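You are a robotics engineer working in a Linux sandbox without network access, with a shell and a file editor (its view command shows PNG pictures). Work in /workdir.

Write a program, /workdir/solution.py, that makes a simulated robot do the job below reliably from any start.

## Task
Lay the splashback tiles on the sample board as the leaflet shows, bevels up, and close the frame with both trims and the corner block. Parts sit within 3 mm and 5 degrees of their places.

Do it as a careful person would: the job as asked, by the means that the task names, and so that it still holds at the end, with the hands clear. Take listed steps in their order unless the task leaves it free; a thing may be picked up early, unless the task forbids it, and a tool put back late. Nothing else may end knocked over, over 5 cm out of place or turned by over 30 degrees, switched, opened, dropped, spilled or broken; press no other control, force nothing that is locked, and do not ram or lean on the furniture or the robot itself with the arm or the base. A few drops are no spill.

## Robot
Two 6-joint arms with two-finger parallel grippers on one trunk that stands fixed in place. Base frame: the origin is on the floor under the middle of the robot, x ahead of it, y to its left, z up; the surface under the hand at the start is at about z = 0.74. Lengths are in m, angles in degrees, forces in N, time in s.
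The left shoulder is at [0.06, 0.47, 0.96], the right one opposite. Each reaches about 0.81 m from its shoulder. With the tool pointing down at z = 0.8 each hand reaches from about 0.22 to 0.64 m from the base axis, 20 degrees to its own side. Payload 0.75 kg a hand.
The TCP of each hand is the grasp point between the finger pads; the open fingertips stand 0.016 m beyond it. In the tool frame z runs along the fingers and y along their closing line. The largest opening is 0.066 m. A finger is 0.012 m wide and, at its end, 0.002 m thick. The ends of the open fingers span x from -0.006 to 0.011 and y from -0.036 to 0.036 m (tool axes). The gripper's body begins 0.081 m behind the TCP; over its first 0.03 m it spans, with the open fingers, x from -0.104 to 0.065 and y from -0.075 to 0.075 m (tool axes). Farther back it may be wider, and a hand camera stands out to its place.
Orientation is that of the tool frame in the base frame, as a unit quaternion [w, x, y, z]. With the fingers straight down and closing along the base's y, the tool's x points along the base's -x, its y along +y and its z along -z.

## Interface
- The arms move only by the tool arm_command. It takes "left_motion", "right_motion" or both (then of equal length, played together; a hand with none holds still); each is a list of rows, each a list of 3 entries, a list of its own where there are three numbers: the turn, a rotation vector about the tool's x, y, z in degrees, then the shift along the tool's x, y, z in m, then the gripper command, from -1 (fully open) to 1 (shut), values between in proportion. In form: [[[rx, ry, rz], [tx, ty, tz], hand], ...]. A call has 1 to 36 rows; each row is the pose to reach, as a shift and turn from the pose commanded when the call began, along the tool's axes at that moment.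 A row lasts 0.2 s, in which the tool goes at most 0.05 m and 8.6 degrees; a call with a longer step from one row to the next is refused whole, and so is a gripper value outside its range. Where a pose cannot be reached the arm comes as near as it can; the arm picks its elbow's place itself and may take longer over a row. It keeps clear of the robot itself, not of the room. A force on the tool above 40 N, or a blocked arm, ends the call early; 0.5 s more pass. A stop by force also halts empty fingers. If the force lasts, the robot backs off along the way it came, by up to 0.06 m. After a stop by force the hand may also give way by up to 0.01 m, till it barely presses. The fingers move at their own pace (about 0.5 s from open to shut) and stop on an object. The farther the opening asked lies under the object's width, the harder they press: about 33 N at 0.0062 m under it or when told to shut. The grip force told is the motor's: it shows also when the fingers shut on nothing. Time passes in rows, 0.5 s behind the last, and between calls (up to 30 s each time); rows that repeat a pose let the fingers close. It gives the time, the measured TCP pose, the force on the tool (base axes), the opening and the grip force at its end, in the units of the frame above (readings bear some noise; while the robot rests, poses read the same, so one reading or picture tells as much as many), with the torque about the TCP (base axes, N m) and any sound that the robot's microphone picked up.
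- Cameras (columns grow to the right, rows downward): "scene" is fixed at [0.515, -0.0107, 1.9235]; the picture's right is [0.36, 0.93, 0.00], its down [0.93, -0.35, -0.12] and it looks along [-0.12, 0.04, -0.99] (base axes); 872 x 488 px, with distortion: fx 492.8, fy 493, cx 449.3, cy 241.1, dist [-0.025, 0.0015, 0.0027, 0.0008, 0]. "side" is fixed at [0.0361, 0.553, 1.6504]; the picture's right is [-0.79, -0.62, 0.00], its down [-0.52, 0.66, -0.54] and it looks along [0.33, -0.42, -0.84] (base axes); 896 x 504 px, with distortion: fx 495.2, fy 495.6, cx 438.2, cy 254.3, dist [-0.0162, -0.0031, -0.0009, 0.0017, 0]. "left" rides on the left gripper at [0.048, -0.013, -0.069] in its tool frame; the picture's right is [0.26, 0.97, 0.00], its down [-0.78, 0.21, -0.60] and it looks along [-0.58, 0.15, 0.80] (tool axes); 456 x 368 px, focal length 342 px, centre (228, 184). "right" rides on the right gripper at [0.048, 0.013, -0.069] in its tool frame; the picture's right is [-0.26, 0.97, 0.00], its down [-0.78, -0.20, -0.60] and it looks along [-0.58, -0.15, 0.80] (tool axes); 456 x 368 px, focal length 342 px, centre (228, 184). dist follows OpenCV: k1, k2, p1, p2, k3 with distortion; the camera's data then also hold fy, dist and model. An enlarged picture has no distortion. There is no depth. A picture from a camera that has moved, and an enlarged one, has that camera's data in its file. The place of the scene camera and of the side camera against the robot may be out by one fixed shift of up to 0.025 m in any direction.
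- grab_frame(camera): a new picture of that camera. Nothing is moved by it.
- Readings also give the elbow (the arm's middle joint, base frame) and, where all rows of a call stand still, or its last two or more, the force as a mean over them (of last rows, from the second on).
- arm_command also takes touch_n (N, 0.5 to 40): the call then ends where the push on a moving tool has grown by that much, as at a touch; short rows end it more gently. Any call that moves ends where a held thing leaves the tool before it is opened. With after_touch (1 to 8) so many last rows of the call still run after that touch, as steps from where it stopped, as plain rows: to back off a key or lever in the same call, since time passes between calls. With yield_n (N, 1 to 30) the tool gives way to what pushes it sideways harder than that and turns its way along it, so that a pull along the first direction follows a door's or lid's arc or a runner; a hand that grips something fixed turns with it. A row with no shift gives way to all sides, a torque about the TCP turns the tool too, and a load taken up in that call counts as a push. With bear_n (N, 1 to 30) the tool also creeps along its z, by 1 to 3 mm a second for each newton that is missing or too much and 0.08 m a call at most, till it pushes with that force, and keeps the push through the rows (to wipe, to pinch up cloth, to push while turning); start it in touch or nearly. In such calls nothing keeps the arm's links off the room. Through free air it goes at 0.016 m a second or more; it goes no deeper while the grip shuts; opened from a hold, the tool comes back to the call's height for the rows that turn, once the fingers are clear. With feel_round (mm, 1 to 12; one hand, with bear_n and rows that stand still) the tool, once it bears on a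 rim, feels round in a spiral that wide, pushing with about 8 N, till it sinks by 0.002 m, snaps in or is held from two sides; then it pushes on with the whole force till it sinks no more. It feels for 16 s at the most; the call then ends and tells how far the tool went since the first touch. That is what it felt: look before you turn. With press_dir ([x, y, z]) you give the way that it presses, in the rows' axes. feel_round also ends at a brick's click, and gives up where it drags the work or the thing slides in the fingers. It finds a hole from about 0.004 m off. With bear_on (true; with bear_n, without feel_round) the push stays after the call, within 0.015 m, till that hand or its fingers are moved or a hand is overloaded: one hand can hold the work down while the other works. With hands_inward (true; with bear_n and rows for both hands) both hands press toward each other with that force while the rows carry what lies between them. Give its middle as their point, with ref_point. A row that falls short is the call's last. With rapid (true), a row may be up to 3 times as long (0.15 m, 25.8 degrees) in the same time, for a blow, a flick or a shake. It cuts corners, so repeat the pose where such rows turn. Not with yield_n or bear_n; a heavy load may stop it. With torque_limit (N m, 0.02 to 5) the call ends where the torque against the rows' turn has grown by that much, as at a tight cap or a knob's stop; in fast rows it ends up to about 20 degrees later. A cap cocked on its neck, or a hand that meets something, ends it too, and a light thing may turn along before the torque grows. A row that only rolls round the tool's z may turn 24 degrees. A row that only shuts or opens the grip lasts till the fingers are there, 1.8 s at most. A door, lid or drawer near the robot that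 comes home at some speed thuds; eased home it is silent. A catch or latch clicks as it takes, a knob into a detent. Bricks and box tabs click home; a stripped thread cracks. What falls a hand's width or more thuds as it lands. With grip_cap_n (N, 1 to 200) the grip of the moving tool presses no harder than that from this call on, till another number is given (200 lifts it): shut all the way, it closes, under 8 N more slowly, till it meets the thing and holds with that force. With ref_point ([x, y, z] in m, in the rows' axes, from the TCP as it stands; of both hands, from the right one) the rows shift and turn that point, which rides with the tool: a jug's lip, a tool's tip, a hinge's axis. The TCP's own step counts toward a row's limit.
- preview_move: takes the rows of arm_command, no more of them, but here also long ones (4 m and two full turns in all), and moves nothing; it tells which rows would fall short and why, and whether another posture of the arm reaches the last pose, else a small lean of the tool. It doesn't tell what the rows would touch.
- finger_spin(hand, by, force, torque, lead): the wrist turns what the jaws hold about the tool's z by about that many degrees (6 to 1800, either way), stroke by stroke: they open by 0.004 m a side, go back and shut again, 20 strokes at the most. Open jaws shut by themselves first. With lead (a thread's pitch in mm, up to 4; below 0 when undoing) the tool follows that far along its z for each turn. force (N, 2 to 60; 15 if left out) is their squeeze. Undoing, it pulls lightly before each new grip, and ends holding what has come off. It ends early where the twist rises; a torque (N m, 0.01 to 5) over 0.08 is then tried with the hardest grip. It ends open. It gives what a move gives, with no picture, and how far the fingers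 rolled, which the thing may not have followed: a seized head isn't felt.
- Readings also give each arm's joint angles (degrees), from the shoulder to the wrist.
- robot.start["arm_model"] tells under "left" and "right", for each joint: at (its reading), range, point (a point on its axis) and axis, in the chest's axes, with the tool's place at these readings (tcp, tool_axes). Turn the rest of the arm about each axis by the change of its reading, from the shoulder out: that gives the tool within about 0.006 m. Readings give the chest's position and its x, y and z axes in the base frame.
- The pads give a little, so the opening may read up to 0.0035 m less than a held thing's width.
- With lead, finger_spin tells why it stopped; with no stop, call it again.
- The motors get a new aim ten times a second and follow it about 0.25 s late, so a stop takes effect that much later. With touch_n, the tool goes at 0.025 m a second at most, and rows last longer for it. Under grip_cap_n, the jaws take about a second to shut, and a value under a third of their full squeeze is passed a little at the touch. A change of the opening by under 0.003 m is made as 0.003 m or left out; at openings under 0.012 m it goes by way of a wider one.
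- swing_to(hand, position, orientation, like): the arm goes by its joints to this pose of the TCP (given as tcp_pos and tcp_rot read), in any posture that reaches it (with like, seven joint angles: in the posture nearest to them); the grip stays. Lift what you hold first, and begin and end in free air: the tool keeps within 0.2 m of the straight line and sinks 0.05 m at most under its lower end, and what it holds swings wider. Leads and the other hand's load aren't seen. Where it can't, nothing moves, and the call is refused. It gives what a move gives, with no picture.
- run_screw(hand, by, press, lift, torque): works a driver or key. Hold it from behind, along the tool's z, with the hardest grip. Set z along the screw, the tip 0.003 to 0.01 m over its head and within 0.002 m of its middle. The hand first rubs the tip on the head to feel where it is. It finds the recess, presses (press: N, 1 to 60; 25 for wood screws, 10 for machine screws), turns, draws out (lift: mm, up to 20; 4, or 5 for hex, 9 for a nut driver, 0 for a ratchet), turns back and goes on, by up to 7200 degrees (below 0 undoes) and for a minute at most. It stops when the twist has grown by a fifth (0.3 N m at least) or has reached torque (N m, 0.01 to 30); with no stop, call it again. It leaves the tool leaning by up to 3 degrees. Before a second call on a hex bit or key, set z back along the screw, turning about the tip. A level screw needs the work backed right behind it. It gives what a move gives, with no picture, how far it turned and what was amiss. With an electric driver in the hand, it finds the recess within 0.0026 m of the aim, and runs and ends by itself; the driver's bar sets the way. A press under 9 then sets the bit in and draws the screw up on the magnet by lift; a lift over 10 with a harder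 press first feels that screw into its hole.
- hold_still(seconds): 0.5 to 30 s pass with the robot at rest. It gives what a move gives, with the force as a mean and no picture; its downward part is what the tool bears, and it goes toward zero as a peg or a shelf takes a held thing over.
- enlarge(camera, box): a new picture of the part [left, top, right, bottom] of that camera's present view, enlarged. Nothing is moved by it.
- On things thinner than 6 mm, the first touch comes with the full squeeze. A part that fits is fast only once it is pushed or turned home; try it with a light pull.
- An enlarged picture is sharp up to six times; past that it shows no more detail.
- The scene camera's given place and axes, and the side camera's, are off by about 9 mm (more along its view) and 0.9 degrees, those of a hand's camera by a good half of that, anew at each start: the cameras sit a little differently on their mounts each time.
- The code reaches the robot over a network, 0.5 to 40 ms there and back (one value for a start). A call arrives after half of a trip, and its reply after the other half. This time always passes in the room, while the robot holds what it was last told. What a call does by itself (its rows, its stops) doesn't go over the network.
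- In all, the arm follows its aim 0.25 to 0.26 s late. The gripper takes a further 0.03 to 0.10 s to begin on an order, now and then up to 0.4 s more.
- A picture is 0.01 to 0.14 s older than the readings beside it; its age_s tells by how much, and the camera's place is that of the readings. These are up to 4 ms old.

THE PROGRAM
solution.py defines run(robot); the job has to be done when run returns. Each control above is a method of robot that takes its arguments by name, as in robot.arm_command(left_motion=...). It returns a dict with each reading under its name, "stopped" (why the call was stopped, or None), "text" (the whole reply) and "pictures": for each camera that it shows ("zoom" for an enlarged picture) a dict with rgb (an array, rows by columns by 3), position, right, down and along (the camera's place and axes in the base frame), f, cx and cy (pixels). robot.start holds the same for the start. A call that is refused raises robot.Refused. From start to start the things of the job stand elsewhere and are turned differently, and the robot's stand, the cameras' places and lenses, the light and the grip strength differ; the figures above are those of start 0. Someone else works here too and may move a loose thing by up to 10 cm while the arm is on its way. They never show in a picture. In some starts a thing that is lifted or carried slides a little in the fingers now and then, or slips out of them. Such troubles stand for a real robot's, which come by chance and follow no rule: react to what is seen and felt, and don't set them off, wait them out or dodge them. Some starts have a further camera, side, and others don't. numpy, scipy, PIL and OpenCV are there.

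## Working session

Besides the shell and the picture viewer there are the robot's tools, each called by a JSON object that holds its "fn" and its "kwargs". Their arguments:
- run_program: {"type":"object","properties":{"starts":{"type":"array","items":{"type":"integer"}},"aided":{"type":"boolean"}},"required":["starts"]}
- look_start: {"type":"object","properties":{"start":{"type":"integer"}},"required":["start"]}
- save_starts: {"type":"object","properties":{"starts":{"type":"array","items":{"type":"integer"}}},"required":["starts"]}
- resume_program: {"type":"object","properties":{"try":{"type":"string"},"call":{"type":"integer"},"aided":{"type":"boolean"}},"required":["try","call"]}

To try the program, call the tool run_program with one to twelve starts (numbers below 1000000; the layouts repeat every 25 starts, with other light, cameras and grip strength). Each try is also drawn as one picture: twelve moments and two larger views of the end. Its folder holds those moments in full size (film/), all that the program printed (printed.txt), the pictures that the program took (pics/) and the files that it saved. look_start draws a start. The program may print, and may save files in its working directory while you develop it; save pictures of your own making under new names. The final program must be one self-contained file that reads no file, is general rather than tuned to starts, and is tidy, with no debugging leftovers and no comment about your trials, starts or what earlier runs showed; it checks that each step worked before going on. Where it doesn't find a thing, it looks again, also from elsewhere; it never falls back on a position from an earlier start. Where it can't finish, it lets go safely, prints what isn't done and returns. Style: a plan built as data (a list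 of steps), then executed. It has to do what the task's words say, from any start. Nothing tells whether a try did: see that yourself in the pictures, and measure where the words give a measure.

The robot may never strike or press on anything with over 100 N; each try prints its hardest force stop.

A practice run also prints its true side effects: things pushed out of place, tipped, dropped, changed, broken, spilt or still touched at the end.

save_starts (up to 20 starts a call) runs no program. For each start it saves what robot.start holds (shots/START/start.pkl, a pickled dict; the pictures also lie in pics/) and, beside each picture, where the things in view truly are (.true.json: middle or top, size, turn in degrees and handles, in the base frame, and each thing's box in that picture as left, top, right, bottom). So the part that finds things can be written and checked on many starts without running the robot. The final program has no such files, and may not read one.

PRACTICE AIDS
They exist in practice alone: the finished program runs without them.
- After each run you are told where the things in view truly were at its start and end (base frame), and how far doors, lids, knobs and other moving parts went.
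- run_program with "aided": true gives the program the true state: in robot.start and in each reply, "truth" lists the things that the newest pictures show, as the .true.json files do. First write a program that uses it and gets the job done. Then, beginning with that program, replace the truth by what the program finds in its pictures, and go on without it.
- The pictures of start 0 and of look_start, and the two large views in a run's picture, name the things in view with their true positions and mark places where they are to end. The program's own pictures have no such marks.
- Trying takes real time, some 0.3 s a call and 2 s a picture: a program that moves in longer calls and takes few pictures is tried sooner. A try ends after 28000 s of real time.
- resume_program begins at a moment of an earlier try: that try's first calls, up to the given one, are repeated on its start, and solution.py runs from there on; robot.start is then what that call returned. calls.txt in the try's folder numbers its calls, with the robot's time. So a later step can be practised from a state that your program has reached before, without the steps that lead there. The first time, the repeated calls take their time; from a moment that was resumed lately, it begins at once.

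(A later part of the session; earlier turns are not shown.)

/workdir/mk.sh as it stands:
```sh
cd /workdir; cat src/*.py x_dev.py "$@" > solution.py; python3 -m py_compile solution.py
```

```bash
cd /workdir && cat src/d2_room.py
```

```text
# ---------------------------------------------------------------- the room, by the scene camera

WORK_AREA = np.array([(0.17, -0.72), (0.97, 0.68)])
SCENE_FOCUS = 1500
CLUTTER_HEIGHT = 0.16
STOCK = {"black tile": 5, "grey tile": 4, "green tile": 1, "half tile": 4,
         "long trim": 1, "short trim": 1, "corner block": 1}
LYING, ASKEW = spread(6, 0.01, 0.01, 4), spread(6, 5, 6, 5)
KNOWN = np.diag(spread(0.01, 0.01, 0.001, 0.001) ** 2)


class Trouble(Exception):
    """Something is not as planned; the room has to be looked at again."""


def near_misses(pose, shape):
    """The pose, and others near it from which a fit may begin."""
    swing = min(25 * DEG, 8 * MM / shape.size[0])
    misses = [(0, 0, 0), (0, 0, 1), (0, 0, -1), (0, -4, 0), (0, 4, 0), (-6, 0, 0), (6, 0, 0)]
    misses += [(0, -13, 0), (0, 13, 0), (-13, 0, 0), (13, 0, 0)] if shape.holes else []
    return [pose @ flat(along * MM, across * MM, 0, turned * swing) for along, across, turned in misses]


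def overlap(part, other):
    """The least level shift that takes a part out of another thing, pins apart."""
    points, shift = apply(inverse(other.pose) @ part.pose, part.shape.sole), np.zeros(3)
    for solid in other.shape.solids[:3]:
        sides = solid.normals[:, 2] == 0
        depths = solid.offsets[sides] - points[solid.depth(points) > 0] @ solid.normals[sides].T - 0.3 * MM
        depths = depths.max(0, initial=0)
        shift += solid.normals[sides][np.argmin(depths)] * depths.min()
    return other.pose[:3, :3] @ shift * (1, 1, 0)


def clashes(part, other):
    """Whether a part would have to lie in another thing, or be that very thing."""
    return np.linalg.norm(overlap(part, other)) > 2.5 * MM \
        or other.kind != "board" and np.linalg.norm((other.place - part.place)[:2]) < 6 * MM


def sheet_outline(margin):
    """Points round the leaflet's sheet, in the frame of the middle of its foot."""
    corners = rectangle(SHEET_HEIGHT / 2, 0, SHEET_HEIGHT + 2 * margin, SHEET_WIDTH + 2 * margin)
    points = np.vstack([np.linspace(a, b, 30, False) for a, b in zip(corners, np.roll(corners, -1, 0))])
    return points[:, :1] * SHEET_UP + points[:, 1:] * (0, 1, 0) + 4 * MM * UP


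def find_leaflet(table, eye, board):
    """The pose of the leaflet that stands behind the board, by the outline of its paper."""
    paper = cv2.blur(np.float32(table.likeness("neutral")), (3, 3))
    feet = np.array([(x, y, 0) for x in np.arange(15, 130, 3) for y in np.arange(-300, 0, 4)]) * MM
    feet, best = apply(board.pose, feet), (-np.inf, None)
    for yaw in yaw_of(board.pose) + np.arange(-16, 17, 1.5) * DEG:
        rays = feet[:, None] + np.vstack([sheet_outline(-5 * MM), sheet_outline(5 * MM)]) @ rot_z(yaw).T - eye
        cells = np.float32(table.cells(eye + rays * (MAP_Z - eye[2]) / rays[..., 2:])[..., ::-1])
        inner, outer = np.split(cv2.remap(paper, cells, None, cv2.INTER_NEAREST), 2, 1)
        known = np.split(cv2.remap(np.uint8(table.known), cells, None, cv2.INTER_NEAREST), 2, 1)[1]
        score = ((inner - outer) * known).sum(1)
        best = max(best, (score.max(), flat(*feet[np.argmax(score)], yaw)), key=lambda pair: pair[0])
    return best[1]


def find_clutter(table, board, parts):
    """Upright solids round the grey things bigger than a tile, such as cartons, that stand behind the board."""
    for part in parts:
        table.blank(part.pose, part.shape.solids[0])
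    grey = cv2.morphologyEx(np.uint8(table.likeness("neutral") > 0.5), cv2.MORPH_OPEN, np.ones((4, 4)))
    grey[:int(table.cells(board.place + 0.1)[0])] = 0
    grey = cv2.morphologyEx(grey, cv2.MORPH_CLOSE, cv2.getStructuringElement(cv2.MORPH_ELLIPSE, (25, 25)))
    hulls = [cv2.convexHull(outline, clockwise=True)[:, 0, ::-1]
             for outline in cv2.findContours(grey, cv2.RETR_EXTERNAL, cv2.CHAIN_APPROX_SIMPLE)[0]]
    return [Prism(table.point(hull), 0, TABLE_Z + CLUTTER_HEIGHT, "neutral") for hull in hulls
            if np.ptp(hull, axis=0).max() * CELL > 1.15 * TILE_LENGTH]


def lightness(views, camera, tile):
    """Brightness of a tile's faces against its surroundings; gloss only ever adds, so the darker ones count."""
    x, y = np.array(tile.shape.size[:2]) / 2 - BEVEL[0] / 2
    line, z = np.linspace(-0.8, 0.8, 12), TILE_HEIGHT - BEVEL[1] / 2
    faces = [[(t * x, s * y, z) for t in line] for s in (-1, 1)] + [[(s * x, t * y, z) for t in line] for s in (-1, 1)]
    faces.append([(t * x * 0.8, t * y * 0.8, TILE_HEIGHT) for t in line])
    view = max(views, key=lambda v: v.shows(v.project(camera, apply(tile.pose, faces))).sum())
    pixels = view.project(camera, apply(tile.pose, faces))
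    shades = sorted(np.median(face[shown]) for face, shown in zip(view.sample(pixels).mean(-1), view.shows(pixels))
                    if shown.any())
    around = view.rgb[::4, ::4].reshape(-1, 3)
    wood = around[np.abs(tint_of(around) - TINTS["wood"]).max(1) < 0.15]
    return shades[len(shades) // 4] / np.median(wood.mean(1))


def find_hole(view, camera, pose):
    """The middle, in this pose's axes, of the dark disc in oak near its origin; None if it is hidden."""
    offsets = np.array(lattice((-14, 14, 113), (-4, 4, 33), (0, 0, 1))) * MM
    ring = np.array([heading(angle) for angle in np.arange(16) * np.pi / 8])
    inner, outer, wood = (view.sample(view.project(camera, apply(pose, offsets[:, None] + ring * radius)))
                          for radius in HOLE_RADIUS + np.array([-0.7, 0.7, 1.8]) * MM)
    contrast = np.minimum(np.log((outer.sum(-1) + 20) / (inner.sum(-1) + 20)), 1) * (tint_of(wood)[..., 0] > 0.15)
    best = np.argmax(contrast.sum(1))
    return offsets[best, :2] if (contrast[best] > 0.25).sum() >= 13 else None


class Room:
    """The board, the leaflet and the parts, as far as they have been seen."""

    def __init__(self, robot):
        self.robot, self.whole = robot, View(robot.start["pictures"]["scene"])
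        self.camera = self.whole.given
        self.board = self.leaflet = self.front = self.memory = None
        self.parts, self.clutter, self.stale = [], [], True

    @property
    def things(self):
        return [self.board] + self.parts

    def mask(self, view, camera):
        foot = np.array([(x, y, 0) for x in (0, STAND_DEPTH) for y in (-SHEET_WIDTH / 2, SHEET_WIDTH / 2)])
        points = apply(self.leaflet, np.vstack([sheet_outline(4 * MM), foot]))
        ahead = points[(points - camera[:3, 3]) @ camera[:3, 2] > 0.03]
        if len(ahead) > 2:
            view.hide(camera, ahead)

    def photograph(self, low, high, focus=SCENE_FOCUS):
        """Enlarged views from the scene camera that together show this part of the table."""
        size = np.array(self.whole.clear.shape[::-1])
        box = size * max(self.whole.f / focus, 1 / 6)
        grid = [(x, y, TABLE_Z) for x in np.linspace(low[0], high[0], 30) for y in np.linspace(low[1], high[1], 50)]
        pixels = self.whole.project(self.camera, np.array(grid))
        pixels = np.clip(pixels[((pixels > -10) & (pixels < size + 10)).all(1)], 0, size)
        if len(pixels) == 0:
            return []
        first, last = pixels.min(0), pixels.max(0) - box
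        counts = np.ceil(np.maximum(last - first, 0) / (0.9 * box)).astype(int) + 1
        lines = [np.linspace(a, b, n) if n > 1 else [(a + b) / 2] for a, b, n in zip(first, last, counts)]
        views = []
        for corner in np.clip(list(itertools.product(*lines)), 0, size - box):
            if (np.abs(pixels - corner - box / 2) < 0.45 * box).all(1).any():
                reply = self.robot.enlarge(camera="scene", box=[int(v) for v in (*corner, *(corner + box))])
                views.append(View(reply["pictures"]["zoom"]))
        return views

    def find_board(self, views):
        table = TableMap(views, self.camera, *WORK_AREA)
        size = np.array([DEPTH, SPAN]) + TRIM_WIDTH
        _, x, y, yaw = table.search("blue", size, np.arange(-10, 11, 2) * DEG)[0]
        board = Thing("board", flat(x, y, TABLE_Z, yaw) @ flat(*size / 2, 0))
        found = fit(views, self.camera, np.diag(spread(10, 20, 1, 1) ** 2), [board], {board: LYING}, (10, 6, 3, 2, 2))
        if not found.confirms(board):
            raise Trouble("the board is not seen")
        self.board, self.camera = board, found.camera
        self.leaflet = find_leaflet(TableMap(views, self.camera, WORK_AREA[0], WORK_AREA[1] + (0.2, 0)),
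                                    self.camera[:3, 3], board)

    def support(self, point):
        """The height of the table, or of the slab, under a point."""
        on_slab = self.board.shape.solids[0].depth(np.r_[apply(inverse(self.board.pose), point)[:2], SLAB / 2]) > 0
        return TABLE_Z + SLAB * on_slab

    def resting(self, part, things):
        """The pose in which the part comes to rest, about where it is, on the table and on these things."""
        shape, level = part.shape, flat(*part.place[:2], TABLE_Z, yaw_of(part.pose))
        points = shape.sole * np.r_[1 - 5 * MM / np.array(shape.size[:2]), 0]
        for x in shape.holes:
            points = points[np.hypot(points[:, 0] - x, points[:, 1]) > HOLE_RADIUS + 1.5 * MM]
        eye = level[:3, 3] + 50 * UP
        rays = unit(apply(level, points) - eye)
        heights = np.maximum(50 + rays[:, 2] * cast(eye, rays, things)[0], 0)
        along, across, height = linprog([0, 0, 1], -(points + UP), -heights, bounds=(None, None)).x
        return level @ frame(rot_y(-np.arctan(along)) @ rot_x(np.arctan(across)), height * UP)

    def rests(self, part):
        """Whether the part lies flat on the table or the slab."""
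        return np.abs(apply(part.pose, part.shape.corners)[:, 2] - self.support(part.place)).max() < 2.5 * MM

    @property
    def ceiling(self):
        """The height above which the hand and its load may travel."""
        return TABLE_Z + SLAB + TRIM_HEIGHT + 14 * MM

    def headroom(self, points):
        """How far the points stay from the leaflet and the other tall things."""
        local = apply(inverse(self.leaflet), points)
        gap = np.max([-local @ rot_y(SHEET_LEAN)[:, 0], np.abs(local[:, 1]) - SHEET_WIDTH / 2,
                      local[:, 2] - SHEET_HEIGHT * SHEET_UP[2]], 0).min()
        return min([gap] + [-solid.depth(points).max() for solid in self.clutter]) - 6 * MM

    def clearance(self, points, level, skip=None):
        """How far the points stay from all that rises above this level."""
        gap = self.headroom(points) if points[:, 2].min() > level - 1.5 * MM else -np.inf
        points = points[points[:, 2] < level + 50 * MM]
        middle = points.mean(0)
        radius = np.linalg.norm(points - middle, axis=1).max() + 15 * MM
        for thing in self.things:
            origin = (middle - thing.place) @ thing.pose[:3, :3]
            for solid in thing.shape.solids if thing is not skip else ():
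                if thing.place[2] + solid.top > level + 2 * MM \
                        and np.linalg.norm(origin - solid.middle) < radius + solid.radius:
                    gap = min(gap, -solid.depth((points - thing.place) @ thing.pose[:3, :3]).max())
        return gap

    def examine(self, views, camera, kind, start):
        """The part of this kind that lies about here, if the pictures bear it out; it rests on lower things."""
        shape = SHAPES[kind]
        views = [v for v in views if v.shows(v.project(camera, apply(start, shape.corners))).any()]
        others = [t for t in self.things if np.linalg.norm(t.place - start[:3, 3]) < 0.25 or t is self.board]
        below = [t for t in others if t.place[2] < start[2, 3] - 2 * MM or t is self.board]
        postures = [(start, False)] + [(start @ turned, True) for turned in shape.turns[:len(shape.turns) // 2]
                                       if kind in TOPPLED]
        results = []
        for middle, toppled in postures if views else ():
            for pose in near_misses(middle, shape):
                part = Thing(kind, pose, toppled)
                for reaches in ((6, 3), (3, 2)):
                    part.pose = self.resting(part, below)
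                    doubt = LYING if self.rests(part) else ASKEW
                    found = fit(views, camera, KNOWN, others + [part], {part: doubt}, reaches)
                afloat = np.abs(apply(part.pose - self.resting(part, below), part.shape.corners)[:, 2]).max() > 5 * MM
                if found.confirms(part) and not afloat and not any(clashes(part, other) for other in others):
                    merit = found.matched[part].sum() * found.share(part) * (1 if self.rests(part) else 0.85)
                    results.append((merit * (0.9 if results else 1), part))
                if found.share(part) > 0.9 and not afloat or found.share(part) < 0.25 and not results:
                    break
        return max(results, key=lambda pair: pair[0])[1] if results else None

    def missing(self, *kinds):
        return sum(STOCK[kind] for kind in kinds) - sum(part.kind in kinds for part in self.parts)

    def search(self, views, camera, before=None):
        """Adds the missing parts that can be seen: beside the known ones, or where it looked otherwise before."""
        table, settled = TableMap(views, camera, *WORK_AREA), []
        if before is not None:
            table.blank_unchanged(before)
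            settled = list(self.parts)
        for solid in self.board.shape.solids[1:3]:
            table.blank(self.board.pose, solid)
        for kinds in (("grey tile", "black tile"), ("green tile",), ("half tile",),
                      ("long trim",), ("short trim",), ("corner block",)):
            if not self.missing(*kinds):
                continue
            for part in set(self.parts) - set(settled):
                table.blank(part.pose, part.shape.solids[0])
            shape, wanted = SHAPES[kinds[0]], [kind for kind in kinds if self.missing(kind) > 0]
            yaws = np.arange(0, shape.period, min(10 * DEG, 8 * MM / shape.size[0]))
            for score, x, y, yaw in table.search(shape.solids[0].tint, shape.size, yaws, self.missing(*kinds) + 8):
                part = score > 0.3 and self.missing(*kinds) \
                    and self.examine(views, camera, wanted[0], flat(x, y, self.ceiling, yaw))
                if part:
                    part.kind = wanted[len(wanted) > 1 and int(lightness(views, camera, part) < 0.87)]
                    self.parts.append(part)

    def refine(self, trim):
        """Improves a held trim's pose by those of its holes that the arm does not hide."""
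        rows, misses = [np.diag(1 / np.array([6 * MM, 0.5 * MM, 0.25 * DEG]))], [np.zeros(3)]
        for x in trim.shape.holes:
            mouth = trim.pose @ flat(x, 0, TRIM_HEIGHT)
            view, *_ = self.photograph(mouth[:2, 3] - 0.01, mouth[:2, 3] + 0.01, 2 * SCENE_FOCUS)
            offset = find_hole(view, self.camera, mouth)
            if offset is not None:
                rows.append(np.array([(1, 0, 0), (0, 1, x)]) / (0.3 * MM))
                misses.append(offset / (0.3 * MM))
        along, across, yaw = np.linalg.lstsq(np.vstack(rows), np.concatenate(misses), rcond=None)[0]
        trim.pose = trim.pose @ flat(along, across, 0, yaw)

    def recheck(self, views):
        """Brings the parts that these views show up to date, drops those that are gone, and parts any that overlap."""
        def shown(part):
            corners = apply(part.pose, part.shape.corners)
            return np.any([view.shows(view.project(self.camera, corners)) for view in views], 0).mean() > 0.7

        parts = list(filter(shown, self.parts))
        found = fit(views, self.camera, KNOWN, self.things, dict.fromkeys(parts, LYING), (5, 3, 2))
        for part in sorted(parts, key=found.share):
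            if (found.share(part) < 0.9 or not self.rests(part)) and found.stations[part].sum() >= 10:
                self.parts.remove(part)
                better = self.examine(views, self.camera, part.kind, part.pose)
                self.parts += [better or part] if better or found.confirms(part) else []
        for part, other in 4 * list(itertools.permutations(self.things, 2)):
            if part in parts:
                part.pose = shifted(part.pose, overlap(part, other) / 2)

    def survey(self, points=None):
        """Looks at the table round these points, or at all of it, and seeks what is missing."""
        views = self.photograph(*WORK_AREA if points is None else (points.min(0), points.max(0)))
        first, count = self.board is None, len(self.parts)
        if first:
            self.find_board(views)
        for view in views:
            self.mask(view, self.camera)
        if self.missing(*STOCK) and not first:
            self.search(views, self.camera, self.memory)
        self.recheck(views)
        if self.missing(*STOCK):
            self.search(views, self.camera)
        self.stale = points is not None and (self.stale or len(self.parts) < count)
        table = TableMap(views, self.camera, *WORK_AREA)
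        if first:
            self.camera = fit(views, self.camera, np.diag(spread(1, 10, 0.7, 0.01) ** 2), self.things,
                              dict.fromkeys(self.things, LYING), (4, 2, 2)).camera
            self.front = min(apply(t.pose, t.shape.corners)[:, 0].min() for t in self.things)
            self.memory = TableMap(views, self.camera, *WORK_AREA).rgb
        elif not self.missing(*STOCK):
            self.memory[table.known] = table.rgb[table.known]
        if points is None:
            self.clutter = find_clutter(table, self.board, self.parts)
        return views
```

```bash
cd /workdir && bash mk.sh && cat x_dev.py
```

```text
# ======== development logging (not part of the final program)
import pickle, time, traceback, builtins
_MAXCALLS, _MAXTROUBLES = 1800, 8
_T = open("trace.txt", "w"); _D = [0]; _PICS = []; _S = {"clock": 0.0, "truth": [], "n": 0}
np.set_printoptions(precision=1, suppress=True, linewidth=200)
def _log(*a):
    _T.write("%6.1f %4d " % (_S["clock"], _S["n"]) + "  " * _D[0] + " ".join(str(x) for x in a) + "\n"); _T.flush()
def print(*a):
    builtins.print("[%.0f s, call %d]" % (_S["clock"], _S["n"]), *a); _log("PRINT", *a); _S["troubles"] = _S.get("troubles", 0) + 1
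class _Robot:
    def __init__(s, r): s.r = r; s.start = r.start; s.Refused = r.Refused; _S["truth"] = r.start.get("truth", [])
    def __getattr__(s, name):
        def call(**k):
            _S["n"] += 1
            if _S["n"] > _MAXCALLS or _S.get("troubles", 0) > _MAXTROUBLES: raise KeyError("dev abort")
            r = getattr(s.r, name)(**k)
            _S["clock"] = r.get("clock", _S["clock"])
            if r.get("truth"): _S["truth"] = r["truth"]
            if name in ("arm_command", "swing_to"):
                odd = [l for l in r["text"].split("\n") if ":" not in l[:22] or l.startswith(("sound", "stopped", "note"))]
                odd = [l for l in odd if l.strip() and not l.startswith(("left_", "right_", "chest", "clock", "left joints allow", "right joints allow"))]
                if odd: _log("TEXT", odd)
            return r
        return call
def _board(pose):
    b = inverse(_J.room.board.pose) @ pose
    return "b(%.1f %.1f %.1f | %.1f %.1f %.1f)" % (*(b[:3, 3] / MM), *(Rotation.from_matrix(b[:3, :3]).as_euler("xyz") / DEG))
def _slotmiss(part):
    best = min(((_J.misfit(part, _J.place(s)), s) for s in SLOTS if s.kind == part.kind), key=lambda p: np.abs(p[0]).max())
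    return "slot%s max %.1f" % (best[0].mean(0) / MM, np.abs(best[0]).max() / MM) if np.abs(best[0]).max() < 0.12 else ""
def _wrap(cls, name, before=None, after=None):
    old = getattr(cls, name)
    def new(self, *a, **k):
        if before: _log(name.upper(), before(self, *a, **k))
        _D[0] += 1
        try: r = old(self, *a, **k)
        except Trouble as t:
            _log("!! trouble in", name, t); raise
        finally: _D[0] -= 1
        if after:
            t = after(self, r, *a, **k)
            if not (isinstance(t, str) and t == "-"): _log(name + ":", t)
        return r
    setattr(cls, name, new)
def _tilt(p): return "tilt %.0f" % np.degrees(np.arccos(min(1, -p[2, 2])))
def _miss(arm, pose): return "miss %s rot %s F %s" % ((apply(arm.tool, TIP) - apply(pose, TIP)) / MM, difference(arm.tool, pose)[3:] / DEG, np.array(arm.reply[arm.side + "_contact_force"]))
def _overlay(view, camera, things):
    im = np.ascontiguousarray(view.rgb[..., ::-1]).astype(np.uint8); raw = cv2.imencode(".jpg", im, [1, 93])[1]
    return raw, view.clear.copy() if view.clear.size < 2e5 else None
_FITS = []
_fit = fit
def fit(views, camera, covariance, things, doubts, *a, **k):
    before = [(t.kind, t.pose.copy(), t.toppled) for t in things]
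    f = _fit(views, camera, covariance, things, doubts, *a, **k)
    _FITS.append((views, camera, covariance, before, [(t.kind, t.pose.copy(), t.toppled) for t in things], f, things)); del _FITS[:-12]
    return f
def _keep(tag, entry):
    views, camera, covariance, before, after, f, things = entry
    for v in views[:12]:
        _PICS.append(dict(screens=[(t.kind, t.pose) for t in v.screens], extra=_S.get("extra"), tag=tag, n=_S["n"], jpg=cv2.imencode(".jpg", v.rgb[..., ::-1].astype(np.uint8), [1, 95])[1], clear=cv2.imencode(".png", v.clear)[1], f=v.f, centre=v.centre, given=v.given,
                          camera0=camera, covariance=covariance, camera=f.camera, before=before, after=after))
_look = Hands.look
def look(self, arm, part=None, guesses=(), rough=False):
    _FITS.clear(); tool = arm.tool; ok = "raised"; _S["extra"] = (arm.mount, arm.width, arm.side)
    try:
        ok = _look(self, arm, part, guesses, rough); return ok
    finally:
        if _FITS:
            e = max(_FITS, key=lambda e: e[5].matched[e[6][-1]].sum()); f, things = e[5], e[6]
            _keep("look %s %s" % (arm.side, ok), e if ok is True else _FITS[0])
            d = difference(arm.tool, tool)
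            _log("look#%d" % (len(_PICS) - 1), ok, "fits", len(_FITS), "share %.2f of %d" % (f.share(*things), sum(v.sum() for v in f.stations.values())), "tool moved", (apply(arm.tool, TIP) - apply(tool, TIP)) / MM, d[3:] / DEG,
                 *([part.kind, f.matched[things[-1]], f.stations[things[-1]], "vs guess", difference(part.pose, guesses[0][0]) / np.r_[[MM] * 3, [DEG] * 3], _board(part.pose), _slotmiss(part)] if part else []),
                 "refuted", [t.kind for t in things if f.refutes(t)] or "")
Hands.look = look
_wrap(Job, "do", lambda s, step: (step.action, [str(x) for x in step.slots][:1]))
_wrap(Job, "let_go", lambda s: "")
_wrap(Hands, "carry", lambda s, p: "%s %s %s cost %.1f %s off %.0f spots %d" % (p.arm.side, p.part.kind, p.part.place / MM, p.cost, _tilt(p.grip), apply(p.grip, TIP)[0] / MM, len(p.spots)))
_wrap(Hands, "take", lambda s, a, p, g: "", lambda s, r, a, p, g: "width %.1f %s" % (a.width / MM, _miss(a, p.pose @ g)))
_wrap(Hands, "put", lambda s, a, sp: "")
_wrap(Hands, "push", lambda s, t, st, ah, ex: "%s %s shift %s %s cost %.1f expect %s" % (st.arm.side, t.kind, st.shift / MM, _tilt(st.start), st.cost, _slotmiss(Thing(t.kind, ex))))
_wrap(Hands, "bear_on", lambda s, st: "%s at %s shift %s %s" % (st.arm.side, st.start[:3, 3] / MM, st.shift / MM, _tilt(st.start)), lambda s, r, st: "height %.1f" % (r / MM))
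_wrap(Hands, "calibrate", lambda s, a: a.side, lambda s, r, a: "errors %s %s" % (a.errors[:6] / DEG, a.errors[6:9] / MM))
_wrap(Hands, "park", None)
_wrap(Arm, "glide", None, lambda s, r, pose, *a, **k: _miss(s, pose))
_settle = Arm.settle
def settle(self, miss, tol, tries):
    n = _S["n"]; m = miss(self.tool); _settle(self, miss, tol, tries); _log("settle x%d" % (_S["n"] - n), m[:4] / MM, "->", miss(self.tool)[:4] / MM)
Arm.settle = settle
_wrap(Arm, "descend", None, lambda s, r, pose: _miss(s, pose))
_wrap(Hands, "thread", None, lambda s, r, a, pose, drop: "drop %.1f %s" % (drop / MM, r))
_wrap(Hands, "set_down", None, lambda s, r, a, pose: r)
_wrap(Arm, "set_fingers", None, lambda s, r, o: "asked %.1f width %.1f force %s" % (o / MM, s.width / MM, s.reply[s.side + "_gripper_force"]))
def _laid(s):
    out = []
    for k, slot in enumerate(SLOTS):
        for p in s.parts:
            m = _J.misfit(p, _J.place(slot)) / MM
            if p.kind == slot.kind and np.abs(m.mean(0)).max() < 20:
                out.append("%d:%.1f,%.1f" % (k, *m.mean(0)[:2]) + ("/%.1f" % (wrap(yaw_of(p.pose) - yaw_of(_J.place(slot)), p.shape.period) / DEG)))
    return " ".join(out)
def _surveyed(s, r, *a):
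    _FITS and _PICS.extend(dict(tag="survey", n=_S["n"], jpg=cv2.imencode(".jpg", v.rgb[..., ::-1].astype(np.uint8), [1, 95])[1], clear=cv2.imencode(".png", v.clear)[1], f=v.f, centre=v.centre, given=v.given,
                 camera0=s.camera, camera=s.camera, before=None, after=[(t.kind, t.pose.copy(), t.toppled) for t in s.things]) for v in r)
    pickle.dump((s.camera, s.leaflet, s.front, [(t.kind, t.pose, t.toppled) for t in s.things], [(a.mount, a.errors, a.doubt, a.edges, a.calibrated) for a in _J.hands.arms]), open("state%04d.pkl" % _S["n"], "wb"))
    return "pics to #%d; %d parts, missing %s; laid: %s" % (len(_PICS) - 1, len(s.parts), [k for k in STOCK if s.missing(k)], _laid(s)) + "".join(" %s:%s" % (p.kind.split()[0] + "-TOPPLED" * p.toppled, _board(p.pose).replace(" ", "_")) for p in s.parts if p.toppled or not s.rests(p))
_wrap(Room, "survey", None, _surveyed)
_find_hole = find_hole
def find_hole(v, camera, pose):
    r = _find_hole(v, camera, pose)
    _PICS.append(dict(tag="hole", n=_S["n"], jpg=cv2.imencode(".jpg", v.rgb[..., ::-1].astype(np.uint8), [1, 95])[1], clear=cv2.imencode(".png", v.clear)[1], f=v.f, centre=v.centre, given=v.given,
                 camera0=camera, camera=camera, before=None, after=[(t.kind, t.pose.copy(), t.toppled) for t in _J.room.things]))
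    _log("hole#%d" % (len(_PICS) - 1), None if r is None else r / MM); return r
_wrap(Room, "refine", None, lambda s, r, p: _slotmiss(p))
def _held(s): return (_slotmiss(Thing(s.load.kind, s.tool @ inverse(s.grip))) + " " + _board(s.tool @ inverse(s.grip)) + " F %s" % np.array(s.reply[s.side + "_contact_force"])) if s.load else ""
_wrap(Arm, "follow", None, lambda s, r, *a, **k: _held(s) if s.load and len(s.load.shape.holes) else "-")
_wrap(Arm, "rock", lambda s, f, sp: _held(s), lambda s, r, f, sp: _held(s))
_read = Arm.read
def read(self, reply): _read(self, reply); self.reply = reply
Arm.read = read
_wrap(Hands, "scout", lambda s: "", lambda s, r: [k for k in STOCK if s.room.missing(k)])
_Job = Job
def Job(robot):
    global _J
    _J = _Job(robot); return _J
_run = run
def run(robot):
    t0 = time.process_time()
    try: _run(_Robot(robot))
    except Exception:
        builtins.print(traceback.format_exc()[-700:] if 'dev abort' not in traceback.format_exc() else 'dev abort')
    finally:
        pickle.dump(_PICS, open("pics.pkl", "wb")); builtins.print("cpu %.0f s" % (time.process_time() - t0))
```

{"fn": "run_program", "kwargs": {"starts": [119,121,118,111,113,114]}}

```text
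start 119: the program ran to its end; ended at 4670 s after 1800 calls; force stops 0; side effects: none; picture: runs/030_start119/film.png
truly, at the start (base frame, m): black tile middle [0.36, 0.338, 0.745], turned 111.0 degrees; black tile middle [0.442, 0.214, 0.745], turned -79.0 degrees; black tile middle [0.335, -0.275, 0.745], turned -97.0 degrees; grey half tile middle [0.634, -0.317, 0.745], turned 106.0 degrees; grey tile middle [0.329, 0.208, 0.745], turned -85.0 degrees; grey tile middle [0.527, 0.363, 0.745], turned -103.0 degrees; grey half tile middle [0.644, -0.421, 0.745], turned -79.0 degrees; black tile middle [0.63, 0.197, 0.745], turned -86.0 degrees; green tile middle [0.429, -0.526, 0.745], turned -15.0 degrees; black tile middle [0.733, 0.372, 0.745], turned -96.0 degrees; grey half tile middle [0.358, -0.398, 0.745], turned -13.0 degrees; grey tile middle [0.472, 0.5, 0.745], turned 158.0 degrees; grey tile middle [0.538, 0.214, 0.745], turned -97.0 degrees; grey half tile middle [0.494, -0.343, 0.745], turned 136.0 degrees; short oak trim middle [0.531, -0.526, 0.747], turned -105.0 degrees; long oak trim middle [0.313, -0.027, 0.747], turned -91.0 degrees
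truly, at the end (base frame, m): black tile middle [0.59, 0.05, 0.757], turned -90.0 degrees; black tile middle [0.59, -0.149, 0.757], turned -90.0 degrees; black tile middle [0.59, -0.05, 0.757], turned 90.0 degrees; grey half tile middle [0.634, -0.317, 0.745], turned 106.0 degrees; grey tile middle [0.329, 0.208, 0.745], turned -85.0 degrees; grey tile middle [0.541, -0.099, 0.757], turned -90.0 degrees; grey half tile middle [0.54, -0.173, 0.757], turned -91.0 degrees; black tile middle [0.491, 0.05, 0.757], turned -90.0 degrees; green tile middle [0.492, -0.049, 0.757], turned 90.0 degrees; black tile middle [0.489, 0.198, 0.745], turned -111.0 degrees; grey half tile middle [0.358, -0.398, 0.745], turned -13.0 degrees; grey tile middle [0.472, 0.5, 0.745], turned 158.0 degrees; grey tile middle [0.541, 0.0, 0.757], turned -90.0 degrees; grey half tile middle [0.541, 0.073, 0.757], turned 90.0 degrees; short oak trim middle [0.531, -0.526, 0.747], turned -105.0 degrees; long oak trim middle [0.313, -0.027, 0.747], turned -91.0 degrees
[1497 s, call 702] Trouble: the black tile in row 3, place 3 does not go home.
[2209 s, call 939] Trouble: the black tile in row 3, place 3 does not go home.
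[2883 s, call 1178] Trouble: the black tile in row 3, place 3 does not go home.
[3552 s, call 1412] Trouble: the black tile in row 3, place 3 does not go home.
[4286 s, call 1675] Trouble: the black tile in row 3, place 3 does not go home.
dev abort
cpu 1853 s

start 121: the program ran to its end; ended at 2012 s after 985 calls; force stops 0; side effects: none; picture: runs/030_start121/film.png
truly, at the start (base frame, m): black tile middle [0.385, 0.407, 0.745], turned 91.0 degrees; black tile middle [0.479, 0.238, 0.745], turned -94.0 degrees; black tile middle [0.396, -0.294, 0.745], turned 137.0 degrees; grey half tile middle [0.497, -0.231, 0.745], turned -71.0 degrees; grey tile middle [0.383, 0.254, 0.745], turned 87.0 degrees; grey tile middle [0.726, 0.513, 0.745], turned -177.0 degrees; grey half tile middle [0.524, -0.355, 0.745], turned 147.0 degrees; black tile middle [0.724, 0.236, 0.745], turned -111.0 degrees; green tile middle [0.4, -0.465, 0.745], turned 130.0 degrees; black tile middle [0.597, 0.45, 0.745], turned -119.0 degrees; grey half tile middle [0.555, -0.441, 0.745], turned 25.0 degrees; grey tile middle [0.477, 0.431, 0.745], turned -47.0 degrees; grey tile middle [0.607, 0.28, 0.745], turned -87.0 degrees; grey half tile middle [0.612, -0.255, 0.745], turned 136.0 degrees; short oak trim middle [0.772, -0.357, 0.747], turned 9.0 degrees; long oak trim middle [0.378, -0.02, 0.747], turned -89.0 degrees
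truly, at the end (base frame, m): black tile middle [0.542, 0.1, 0.757], turned 90.0 degrees; black tile middle [0.64, -0.098, 0.757], turned -90.0 degrees; black tile middle [0.64, 0.001, 0.757], turned -90.0 degrees; grey half tile middle [0.497, -0.231, 0.745], turned -71.0 degrees; grey tile middle [0.591, -0.048, 0.757], turned -90.0 degrees; grey tile middle [0.726, 0.513, 0.745], turned -177.0 degrees; grey half tile middle [0.524, -0.355, 0.745], turned 147.0 degrees; black tile middle [0.439, 0.825, 0.745], turned -106.0 degrees; green tile middle [0.542, 0.001, 0.757], turned 90.0 degrees; black tile middle [0.64, 0.1, 0.757], turned 90.0 degrees; grey half tile middle [0.591, -0.122, 0.757], turned 90.0 degrees; grey tile middle [0.477, 0.431, 0.745], turned -47.0 degrees; grey tile middle [0.591, 0.051, 0.757], turned -90.0 degrees; grey half tile middle [0.591, 0.125, 0.757], turned 90.0 degrees; short oak trim middle [0.772, -0.357, 0.747], turned 9.0 degrees; long oak trim middle [0.378, -0.02, 0.747], turned -89.0 degrees
[1708 s, call 822] Trouble: the black tile in row 3, place 3 does not go home.
[1728 s, call 834] Trouble: the black tile is not where it should be.
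[1760 s, call 851] Trouble: the black tile is not where it should be.
[1792 s, call 868] Trouble: the black tile is not where it should be.
[1886 s, call 917] Trouble: the black tile is not where it should be.
[1917 s, call 934] Trouble: the black tile is not where it should be.
[1948 s, call 951] Trouble: the black tile is not where it should be.
[1980 s, call 968] Trouble: the black tile is not where it should be.
[2012 s, call 985] Trouble: the black tile is not where it should be.
dev abort
cpu 398 s

start 118: the program ran to its end; ended at 1361 s after 838 calls; force stops 0; side effects: none; picture: runs/030_start118/film.png
truly, at the start (base frame, m): black tile middle [0.543, 0.246, 0.745], turned -88.0 degrees; black tile middle [0.371, 0.264, 0.745], turned -88.0 degrees; black tile middle [0.322, -0.352, 0.745], turned -142.0 degrees; grey half tile middle [0.414, -0.236, 0.745], turned -98.0 degrees; grey tile middle [0.301, 0.292, 0.745], turned -86.0 degrees; grey tile middle [0.473, 0.412, 0.745], turned -79.0 degrees; grey half tile middle [0.703, -0.391, 0.745], turned 165.0 degrees; black tile middle [0.688, 0.279, 0.745], turned -168.0 degrees; green tile middle [0.371, -0.537, 0.745], turned 176.0 degrees; black tile middle [0.614, 0.432, 0.745], turned 114.0 degrees; grey half tile middle [0.54, -0.455, 0.745], turned 155.0 degrees; grey tile middle [0.373, 0.42, 0.745], turned -130.0 degrees; grey tile middle [0.452, 0.235, 0.745], turned -76.0 degrees; grey half tile middle [0.423, -0.316, 0.745], turned -18.0 degrees; short oak trim middle [0.624, -0.293, 0.747], turned -167.0 degrees; long oak trim middle [0.309, -0.085, 0.747], turned -84.0 degrees
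truly, at the end (base frame, m): black tile middle [0.442, 0.099, 0.757], turned -90.0 degrees; black tile middle [0.442, -0.098, 0.757], turned 90.0 degrees; black tile middle [0.54, -0.099, 0.757], turned 90.0 degrees; grey half tile middle [0.491, -0.123, 0.757], turned -90.0 degrees; grey tile middle [0.491, -0.049, 0.757], turned 90.0 degrees; grey tile middle [0.392, 0.051, 0.757], turned -90.0 degrees; grey half tile middle [0.392, -0.122, 0.757], turned 179.0 degrees; black tile middle [0.54, 0.0, 0.757], turned 90.0 degrees; green tile middle [0.441, 0.0, 0.757], turned 91.0 degrees; black tile middle [0.54, 0.099, 0.757], turned 90.0 degrees; grey half tile middle [0.491, 0.125, 0.757], turned -180.0 degrees; grey tile middle [0.392, -0.048, 0.757], turned -91.0 degrees; grey tile middle [0.491, 0.051, 0.757], turned -90.0 degrees; grey half tile middle [0.391, 0.125, 0.757], turned 90.0 degrees; short oak trim middle [0.465, -0.157, 0.759], turned -180.0 degrees; long oak trim middle [0.357, 0.0, 0.759], turned -90.0 degrees
[311 s, call 184] Trouble: the half tile does not go down.
[1360 s, call 838] All tiles are laid and the frame is closed.
cpu 190 s

start 111: the program ran to its end; ended at 1449 s after 900 calls; force stops 0; side effects: none; picture: runs/030_start111/film.png
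truly, at the start (base frame, m): black tile middle [0.324, 0.346, 0.745], turned -92.0 degrees; black tile middle [0.446, 0.218, 0.745], turned -93.0 degrees; black tile middle [0.356, -0.276, 0.745], turned -106.0 degrees; grey half tile middle [0.486, -0.345, 0.745], turned -80.0 degrees; grey tile middle [0.336, 0.209, 0.745], turned -123.0 degrees; grey tile middle [0.529, 0.432, 0.745], turned -110.0 degrees; grey half tile middle [0.74, -0.348, 0.745], turned -158.0 degrees; black tile middle [0.689, 0.293, 0.745], turned -177.0 degrees; green tile middle [0.388, -0.409, 0.745], turned 60.0 degrees; black tile middle [0.644, 0.459, 0.745], turned -136.0 degrees; grey half tile middle [0.625, -0.291, 0.745], turned 46.0 degrees; grey tile middle [0.446, 0.37, 0.745], turned -90.0 degrees; grey tile middle [0.595, 0.186, 0.745], turned -95.0 degrees; grey half tile middle [0.63, -0.371, 0.745], turned 87.0 degrees; short oak trim middle [0.541, -0.551, 0.747], turned -31.0 degrees; long oak trim middle [0.356, -0.038, 0.747], turned -85.0 degrees
truly, at the end (base frame, m): black tile middle [0.492, 0.05, 0.757], turned 90.0 degrees; black tile middle [0.59, -0.149, 0.757], turned -90.0 degrees; black tile middle [0.59, -0.049, 0.757], turned 90.0 degrees; grey half tile middle [0.541, -0.172, 0.757], turned -90.0 degrees; grey tile middle [0.541, -0.098, 0.757], turned -90.0 degrees; grey tile middle [0.442, 0.0, 0.757], turned 91.0 degrees; grey half tile middle [0.442, -0.174, 0.757], turned -180.0 degrees; black tile middle [0.491, -0.149, 0.757], turned -89.0 degrees; green tile middle [0.492, -0.049, 0.757], turned 90.0 degrees; black tile middle [0.59, 0.05, 0.757], turned 90.0 degrees; grey half tile middle [0.441, 0.074, 0.757], turned 90.0 degrees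; grey tile middle [0.441, -0.1, 0.757], turned -90.0 degrees; grey tile middle [0.541, 0.0, 0.757], turned -90.0 degrees; grey half tile middle [0.541, 0.074, 0.757], turned 90.0 degrees; short oak trim middle [0.515, -0.207, 0.759], turned 0.0 degrees; long oak trim middle [0.407, -0.05, 0.759], turned -90.0 degrees
[114 s, call 52] Trouble: the black tile does not lie well in the fingers.
[348 s, call 189] Trouble: the black tile has gone from under the hand.
[1449 s, call 900] All tiles are laid and the frame is closed.
cpu 198 s

start 113: the program ran to its end; ended at 597 s after 354 calls; force stops 0; side effects: none; picture: runs/030_start113/film.png
truly, at the start (base frame, m): black tile middle [0.294, 0.477, 0.745], turned 172.0 degrees; black tile middle [0.427, 0.36, 0.745], turned 39.0 degrees; black tile middle [0.311, -0.163, 0.745], turned -159.0 degrees; grey half tile middle [0.382, -0.4, 0.745], turned -90.0 degrees; grey tile middle [0.299, 0.34, 0.745], turned -88.0 degrees; grey tile middle [0.458, 0.508, 0.745], turned -90.0 degrees; grey half tile middle [0.516, -0.143, 0.745], turned -80.0 degrees; black tile middle [0.544, 0.394, 0.745], turned -113.0 degrees; green tile middle [0.347, -0.277, 0.745], turned -102.0 degrees; black tile middle [0.657, 0.425, 0.745], turned 128.0 degrees; grey half tile middle [0.416, -0.14, 0.745], turned -9.0 degrees; grey tile middle [0.391, 0.519, 0.745], turned -90.0 degrees; grey tile middle [0.552, 0.577, 0.745], turned -68.0 degrees; grey half tile middle [0.636, -0.175, 0.745], turned -86.0 degrees; short oak trim middle [0.617, -0.333, 0.747], turned -32.0 degrees; long oak trim middle [0.299, 0.044, 0.747], turned 106.0 degrees
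truly, at the end (base frame, m): black tile middle [0.294, 0.477, 0.745], turned 172.0 degrees; black tile middle [0.427, 0.36, 0.745], turned 39.0 degrees; black tile middle [0.311, -0.163, 0.745], turned -159.0 degrees; grey half tile middle [0.382, -0.4, 0.745], turned -90.0 degrees; grey tile middle [0.299, 0.34, 0.745], turned -88.0 degrees; grey tile middle [0.458, 0.508, 0.745], turned -90.0 degrees; grey half tile middle [0.516, -0.143, 0.745], turned -80.0 degrees; black tile middle [0.544, 0.394, 0.745], turned -113.0 degrees; green tile middle [0.347, -0.277, 0.745], turned -102.0 degrees; black tile middle [0.657, 0.425, 0.745], turned 128.0 degrees; grey half tile middle [0.416, -0.14, 0.745], turned -9.0 degrees; grey tile middle [0.391, 0.519, 0.745], turned -90.0 degrees; grey tile middle [0.552, 0.577, 0.745], turned -68.0 degrees; grey half tile middle [0.636, -0.175, 0.745], turned -86.0 degrees; short oak trim middle [0.617, -0.333, 0.747], turned -32.0 degrees; long oak trim middle [0.299, 0.044, 0.747], turned 106.0 degrees
[85 s, call 40] Trouble: the left arm does not get where it is sent.
[149 s, call 79] Trouble: the left arm does not get where it is sent.
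[212 s, call 118] Trouble: the left arm does not get where it is sent.
[276 s, call 157] Trouble: the left arm does not get where it is sent.
[340 s, call 196] Trouble: the left arm does not get where it is sent.
[408 s, call 237] Trouble: the left arm does not get where it is sent.
[471 s, call 276] Trouble: the left arm does not get where it is sent.
[534 s, call 315] Trouble: the left arm does not get where it is sent.
[598 s, call 354] Trouble: the left arm does not get where it is sent.
dev abort
cpu 75 s

start 114: the program ran to its end; ended at 1306 s after 820 calls; force stops 0; side effects: none; picture: runs/030_start114/film.png
truly, at the start (base frame, m): black tile middle [0.328, 0.58, 0.745], turned 147.0 degrees; black tile middle [0.381, 0.302, 0.745], turned -93.0 degrees; black tile middle [0.477, -0.479, 0.745], turned 35.0 degrees; grey half tile middle [0.618, -0.152, 0.745], turned 28.0 degrees; grey tile middle [0.286, 0.346, 0.745], turned -105.0 degrees; grey tile middle [0.538, 0.472, 0.745], turned 111.0 degrees; grey half tile middle [0.356, -0.308, 0.745], turned -165.0 degrees; black tile middle [0.552, 0.324, 0.745], turned -96.0 degrees; green tile middle [0.337, -0.446, 0.745], turned 0.0 degrees; black tile middle [0.468, 0.327, 0.745], turned 71.0 degrees; grey half tile middle [0.337, -0.17, 0.745], turned 117.0 degrees; grey tile middle [0.379, 0.422, 0.745], turned -92.0 degrees; grey tile middle [0.676, 0.32, 0.745], turned -74.0 degrees; grey half tile middle [0.636, -0.301, 0.745], turned -108.0 degrees; short oak trim middle [0.493, -0.241, 0.747], turned 90.0 degrees; long oak trim middle [0.273, 0.054, 0.747], turned -93.0 degrees
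truly, at the end (base frame, m): black tile middle [0.441, -0.048, 0.757], turned -90.0 degrees; black tile middle [0.442, 0.15, 0.757], turned -90.0 degrees; black tile middle [0.54, -0.049, 0.757], turned -90.0 degrees; grey half tile middle [0.392, -0.073, 0.757], turned 0.0 degrees; grey tile middle [0.392, 0.1, 0.757], turned -90.0 degrees; grey tile middle [0.491, 0.1, 0.757], turned 90.0 degrees; grey half tile middle [0.391, 0.174, 0.757], turned 90.0 degrees; black tile middle [0.54, 0.149, 0.757], turned -90.0 degrees; green tile middle [0.442, 0.051, 0.757], turned -90.0 degrees; black tile middle [0.54, 0.051, 0.757], turned -90.0 degrees; grey half tile middle [0.49, 0.174, 0.757], turned 90.0 degrees; grey tile middle [0.491, 0.001, 0.757], turned 90.0 degrees; grey tile middle [0.392, 0.001, 0.757], turned -90.0 degrees; grey half tile middle [0.49, -0.072, 0.757], turned 0.0 degrees; short oak trim middle [0.465, -0.107, 0.759], turned 0.0 degrees; long oak trim middle [0.358, 0.05, 0.759], turned -90.0 degrees
[349 s, call 196] Trouble: the grey tile is not where it should be.
[368 s, call 211] Trouble: the grey tile is not where it should be.
[1306 s, call 820] All tiles are laid and the frame is closed.
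cpu 160 s
```

```bash
cd /workdir && cat tr.sh; grep -n "CARRY\|DO \|PUSH\|BEAR_ON" runs/030_start119/trace.txt | sed -n '28,62p' | cut -c1-170; echo; grep -n "CARRY\|DO \|PUSH\|BEAR_ON" runs/030_start121/trace.txt | sed -n '30,66p' | cut -c1-170
```

```text
# tr.sh RUN [pattern] : filtered trace
grep -v "joints allow a turn about the tool's z of: \[[-0-9., ]*\]\"\]$" runs/$1*/trace.txt | grep -E "${2:-.}" | sed -E 's/ +/ /g; s/\[ /[/g; s/refuted $//; s/tool moved/tm/; s/ fits 1//' 
261: 527.3  307   PUSH right grey tile shift [39.  -1.6  0. ] tilt 25 cost 0.3 expect slot[-37.1  -2.5  -0. ] max 37.1
271: 544.9  317   PUSH right grey tile shift [30.1 -0.3  0. ] tilt 25 cost 0.2 expect slot[-10.9  -1.8  -0. ] max 10.9
281: 562.8  327   PUSH right grey tile shift [15.3  2.3  0. ] tilt 25 cost 0.2 expect slot[ 1.2  0.7 -0. ] max 1.2
291: 581.6  339   PUSH right grey tile shift [-0.3  6.6  0. ] tilt 25 cost 0.2 expect slot[1.2 0.7 0. ] max 1.2
301: 599.3  350 DO ('lay', ['the half tile in row 2, place 4'])
302: 599.3  350   CARRY right half tile [ 655.  -408.8  740. ] cost 0.7 tilt 12 off 0 spots 43
318: 626.5  366   PUSH right half tile shift [ 2.9 15.3  0. ] tilt 25 cost 0.2 expect slot[ 1.2  0.7 -0. ] max 1.2
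328: 645.5  378   PUSH right half tile shift [6.  0.3 0. ] tilt 25 cost 0.3 expect slot[ 1.2  0.7 -0. ] max 1.2
338: 662.5  389 DO ('check', ['the half tile in row 2, place 1'])
340: 662.5  401 DO ('lay', ['the black tile in row 3, place 1'])
341: 662.5  401   CARRY left black tile [641.5 209.  740. ] cost 1.8 tilt 30 off 0 spots 30
357: 695.7  419   PUSH left black tile shift [16.8  3.7  0. ] tilt 25 cost 0.2 expect slot[1.2 0.7 0. ] max 1.2
367: 714.8  430   PUSH right black tile shift [-0.4  6.9  0. ] tilt 25 cost 0.3 expect slot[1.2 0.7 0. ] max 1.2
377: 733.4  441 DO ('lay', ['the green tile in row 3, place 2'])
378: 733.4  441   CARRY right green tile [ 439.7 -513.5  740. ] cost 1.0 tilt 12 off 0 spots 42
394: 762.1  457   PUSH right green tile shift [16.7  4.   0. ] tilt 25 cost 0.2 expect slot[ 1.2  0.7 -0. ] max 1.2
404: 780.3  468   PUSH right green tile shift [-0.6  7.   0. ] tilt 25 cost 0.2 expect slot[ 1.2  0.7 -0. ] max 1.2
414: 798.7  480 DO ('lay', ['the black tile in row 3, place 3'])
416: 807.7  482   BEAR_ON left at [742.4 380.5 763.7] shift [-75.   0.   0.] tilt 33
424: 836.2  494   BEAR_ON left at [667.5 381.7 764.8] shift [-30.   0.   0.] tilt 15
432: 874.9  506   BEAR_ON left at [633.5 388.8 765.2] shift [-15. -26.   0.] tilt 0
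440: 911.0  517   BEAR_ON left at [615.6 352.9 765.2] shift [-15. -26.   0.] tilt 0
448: 946.4  528   BEAR_ON left at [598.2 318.  765.2] shift [-15. -26.   0.] tilt 0
456: 982.7  539   BEAR_ON left at [577.8 280.5 765.2] shift [-15. -26.   0.] tilt 0
464:1018.7  550   BEAR_ON left at [556.4 245.5 765.2] shift [-15. -26.   0.] tilt 0
472:1054.3  561   BEAR_ON left at [539.1 205.9 765.2] shift [-30.   0.   0.] tilt 0
480:1089.1  572   BEAR_ON left at [493.9 203.5 765.2] shift [30.  0.  0.] tilt 0
488:1124.7  583   BEAR_ON left at [535.4 200.2 765.2] shift [-30.   0.   0.] tilt 0
496:1158.9  594   BEAR_ON left at [490.8 199.6 765.2] shift [30.  0.  0.] tilt 0
504:1193.5  605   BEAR_ON left at [519.7 188.5 765.2] shift [ 0. 30.  0.] tilt 0
512:1228.7  616   BEAR_ON left at [521.5 236.  765.2] shift [ -0. -30.   0.] tilt 0
520:1264.9  627   BEAR_ON left at [530.8 201.8 765.2] shift [-30.   0.   0.] tilt 0
528:1299.0  638   BEAR_ON left at [485.3 199.9 765.2] shift [30.  0.  0.] tilt 0
536:1335.2  649   BEAR_ON left at [516.6 191.9 765.2] shift [15. 26.  0.] tilt 0
544:1372.7  660   BEAR_ON left at [544.3 240.5 765.2] shift [-15. -26.   0.] tilt 0

288: 610.3  352   CARRY left grey tile [615.8 285.4 740. ] cost 2.3 tilt 37 off 0 spots 46
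304: 637.9  369   PUSH left grey tile shift [24.5  0.7  0. ] tilt 25 cost 0.3 expect slot[-10.8  -2.4  -0. ] max 10.8
314: 655.8  379   PUSH left grey tile shift [16.3  2.4  0. ] tilt 33 cost 0.4 expect slot[ 1.2  0.7 -0. ] max 1.2
324: 675.1  390   PUSH right grey tile shift [-0.3  6.4  0. ] tilt 40 cost 0.8 expect slot[1.2 0.7 0. ] max 1.2
334: 696.0  402 DO ('lay', ['the grey tile in row 2, place 3'])
335: 696.0  402   CARRY left grey tile [392.4 259.2 740. ] cost 4.8 tilt 43 off 0 spots 46
351: 730.6  418   PUSH right grey tile shift [39.   3.3  0. ] tilt 25 cost 0.2 expect slot[46.9  0.6 -0. ] max 46.9
361: 749.9  429   PUSH right grey tile shift [39.  -0.2  0. ] tilt 25 cost 0.3 expect slot[-15.4  -2.3  -0. ] max 15.4
371: 769.1  440   PUSH right grey tile shift [19.9  2.7  0. ] tilt 25 cost 0.3 expect slot[ 1.2  0.7 -0. ] max 1.2
381: 786.8  450   PUSH right grey tile shift [-0.2  5.5  0. ] tilt 25 cost 0.3 expect slot[ 1.2  0.7 -0. ] max 1.2
391: 805.2  461 DO ('lay', ['the half tile in row 2, place 4'])
392: 805.2  461   CARRY right half tile [ 565.5 -435.3  740. ] cost 1.0 tilt 22 off 0 spots 43
408: 836.5  481   PUSH right half tile shift [ 1.5 15.7  0. ] tilt 25 cost 0.2 expect slot[ 1.2  0.7 -0. ] max 1.2
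418: 855.2  492   PUSH right half tile shift [ 5.3 -0.3  0. ] tilt 25 cost 0.2 expect slot[ 1.2  0.2 -0. ] max 1.2
428: 873.2  503 DO ('check', ['the half tile in row 2, place 1'])
430: 873.2  512 DO ('lay', ['the black tile in row 3, place 1'])
431: 873.2  512   CARRY left black tile [393.2 412.  740. ] cost 1.0 tilt 12 off 0 spots 30
447: 903.3  527   PUSH left black tile shift [16.7  3.4  0. ] tilt 25 cost 0.3 expect slot[ 1.2  0.7 -0. ] max 1.2
457: 921.4  538   PUSH right black tile shift [-0.6  5.8  0. ] tilt 40 cost 1.0 expect slot[1.2 0.7 0. ] max 1.2
467: 940.8  549 DO ('lay', ['the green tile in row 3, place 2'])
468: 940.8  549   CARRY right green tile [ 411.1 -460.1  740. ] cost 1.6 tilt 35 off 0 spots 42
484: 976.0  570   PUSH right green tile shift [17.6  2.4  0. ] tilt 25 cost 0.3 expect slot[ 1.2  0.7 -0. ] max 1.2
494: 993.8  580   PUSH right green tile shift [-0.8  5.6  0. ] tilt 25 cost 0.3 expect slot[ 1.2  0.7 -0. ] max 1.2
504:1012.5  591 DO ('lay', ['the black tile in row 3, place 3'])
506:1021.9  593   BEAR_ON left at [731.7 246.7 762.7] shift [-65.   37.5   0. ] tilt 40
514:1052.3  605   BEAR_ON left at [666.7 281.6 764.8] shift [-47.6  27.5   0. ] tilt 15
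522:1085.1  616   BEAR_ON left at [615.5 304.  765.2] shift [ 0. 30.  0.] tilt 0
530:1117.7  627   BEAR_ON left at [617.6 340.6 765.2] shift [ 0. 30.  0.] tilt 0
538:1150.1  638   BEAR_ON left at [618.8 377.5 765.2] shift [ 0. 30.  0.] tilt 0
546:1182.7  649   BEAR_ON left at [619.6 417.2 765.2] shift [ 0. 30.  0.] tilt 0
554:1215.6  660   BEAR_ON left at [622.9 456.5 765.2] shift [-15.  26.   0.] tilt 0
562:1249.2  672   BEAR_ON left at [603.8 486.8 765.2] shift [ 0. 30.  0.] tilt 0
570:1283.0  684   BEAR_ON left at [610.7 517.4 765.2] shift [-15.  26.   0.] tilt 0
578:1317.2  695   BEAR_ON left at [589.4 551.  765.2] shift [ 0. 30.  0.] tilt 0
586:1351.2  706   BEAR_ON left at [593.5 579.1 765.2] shift [-15.  26.   0.] tilt 0
594:1386.2  717   BEAR_ON left at [573.9 611.2 765.2] shift [ 0. 30.  0.] tilt 0
602:1421.6  728   BEAR_ON left at [579.8 636.2 765.2] shift [-15.  26.   0.] tilt 0
```

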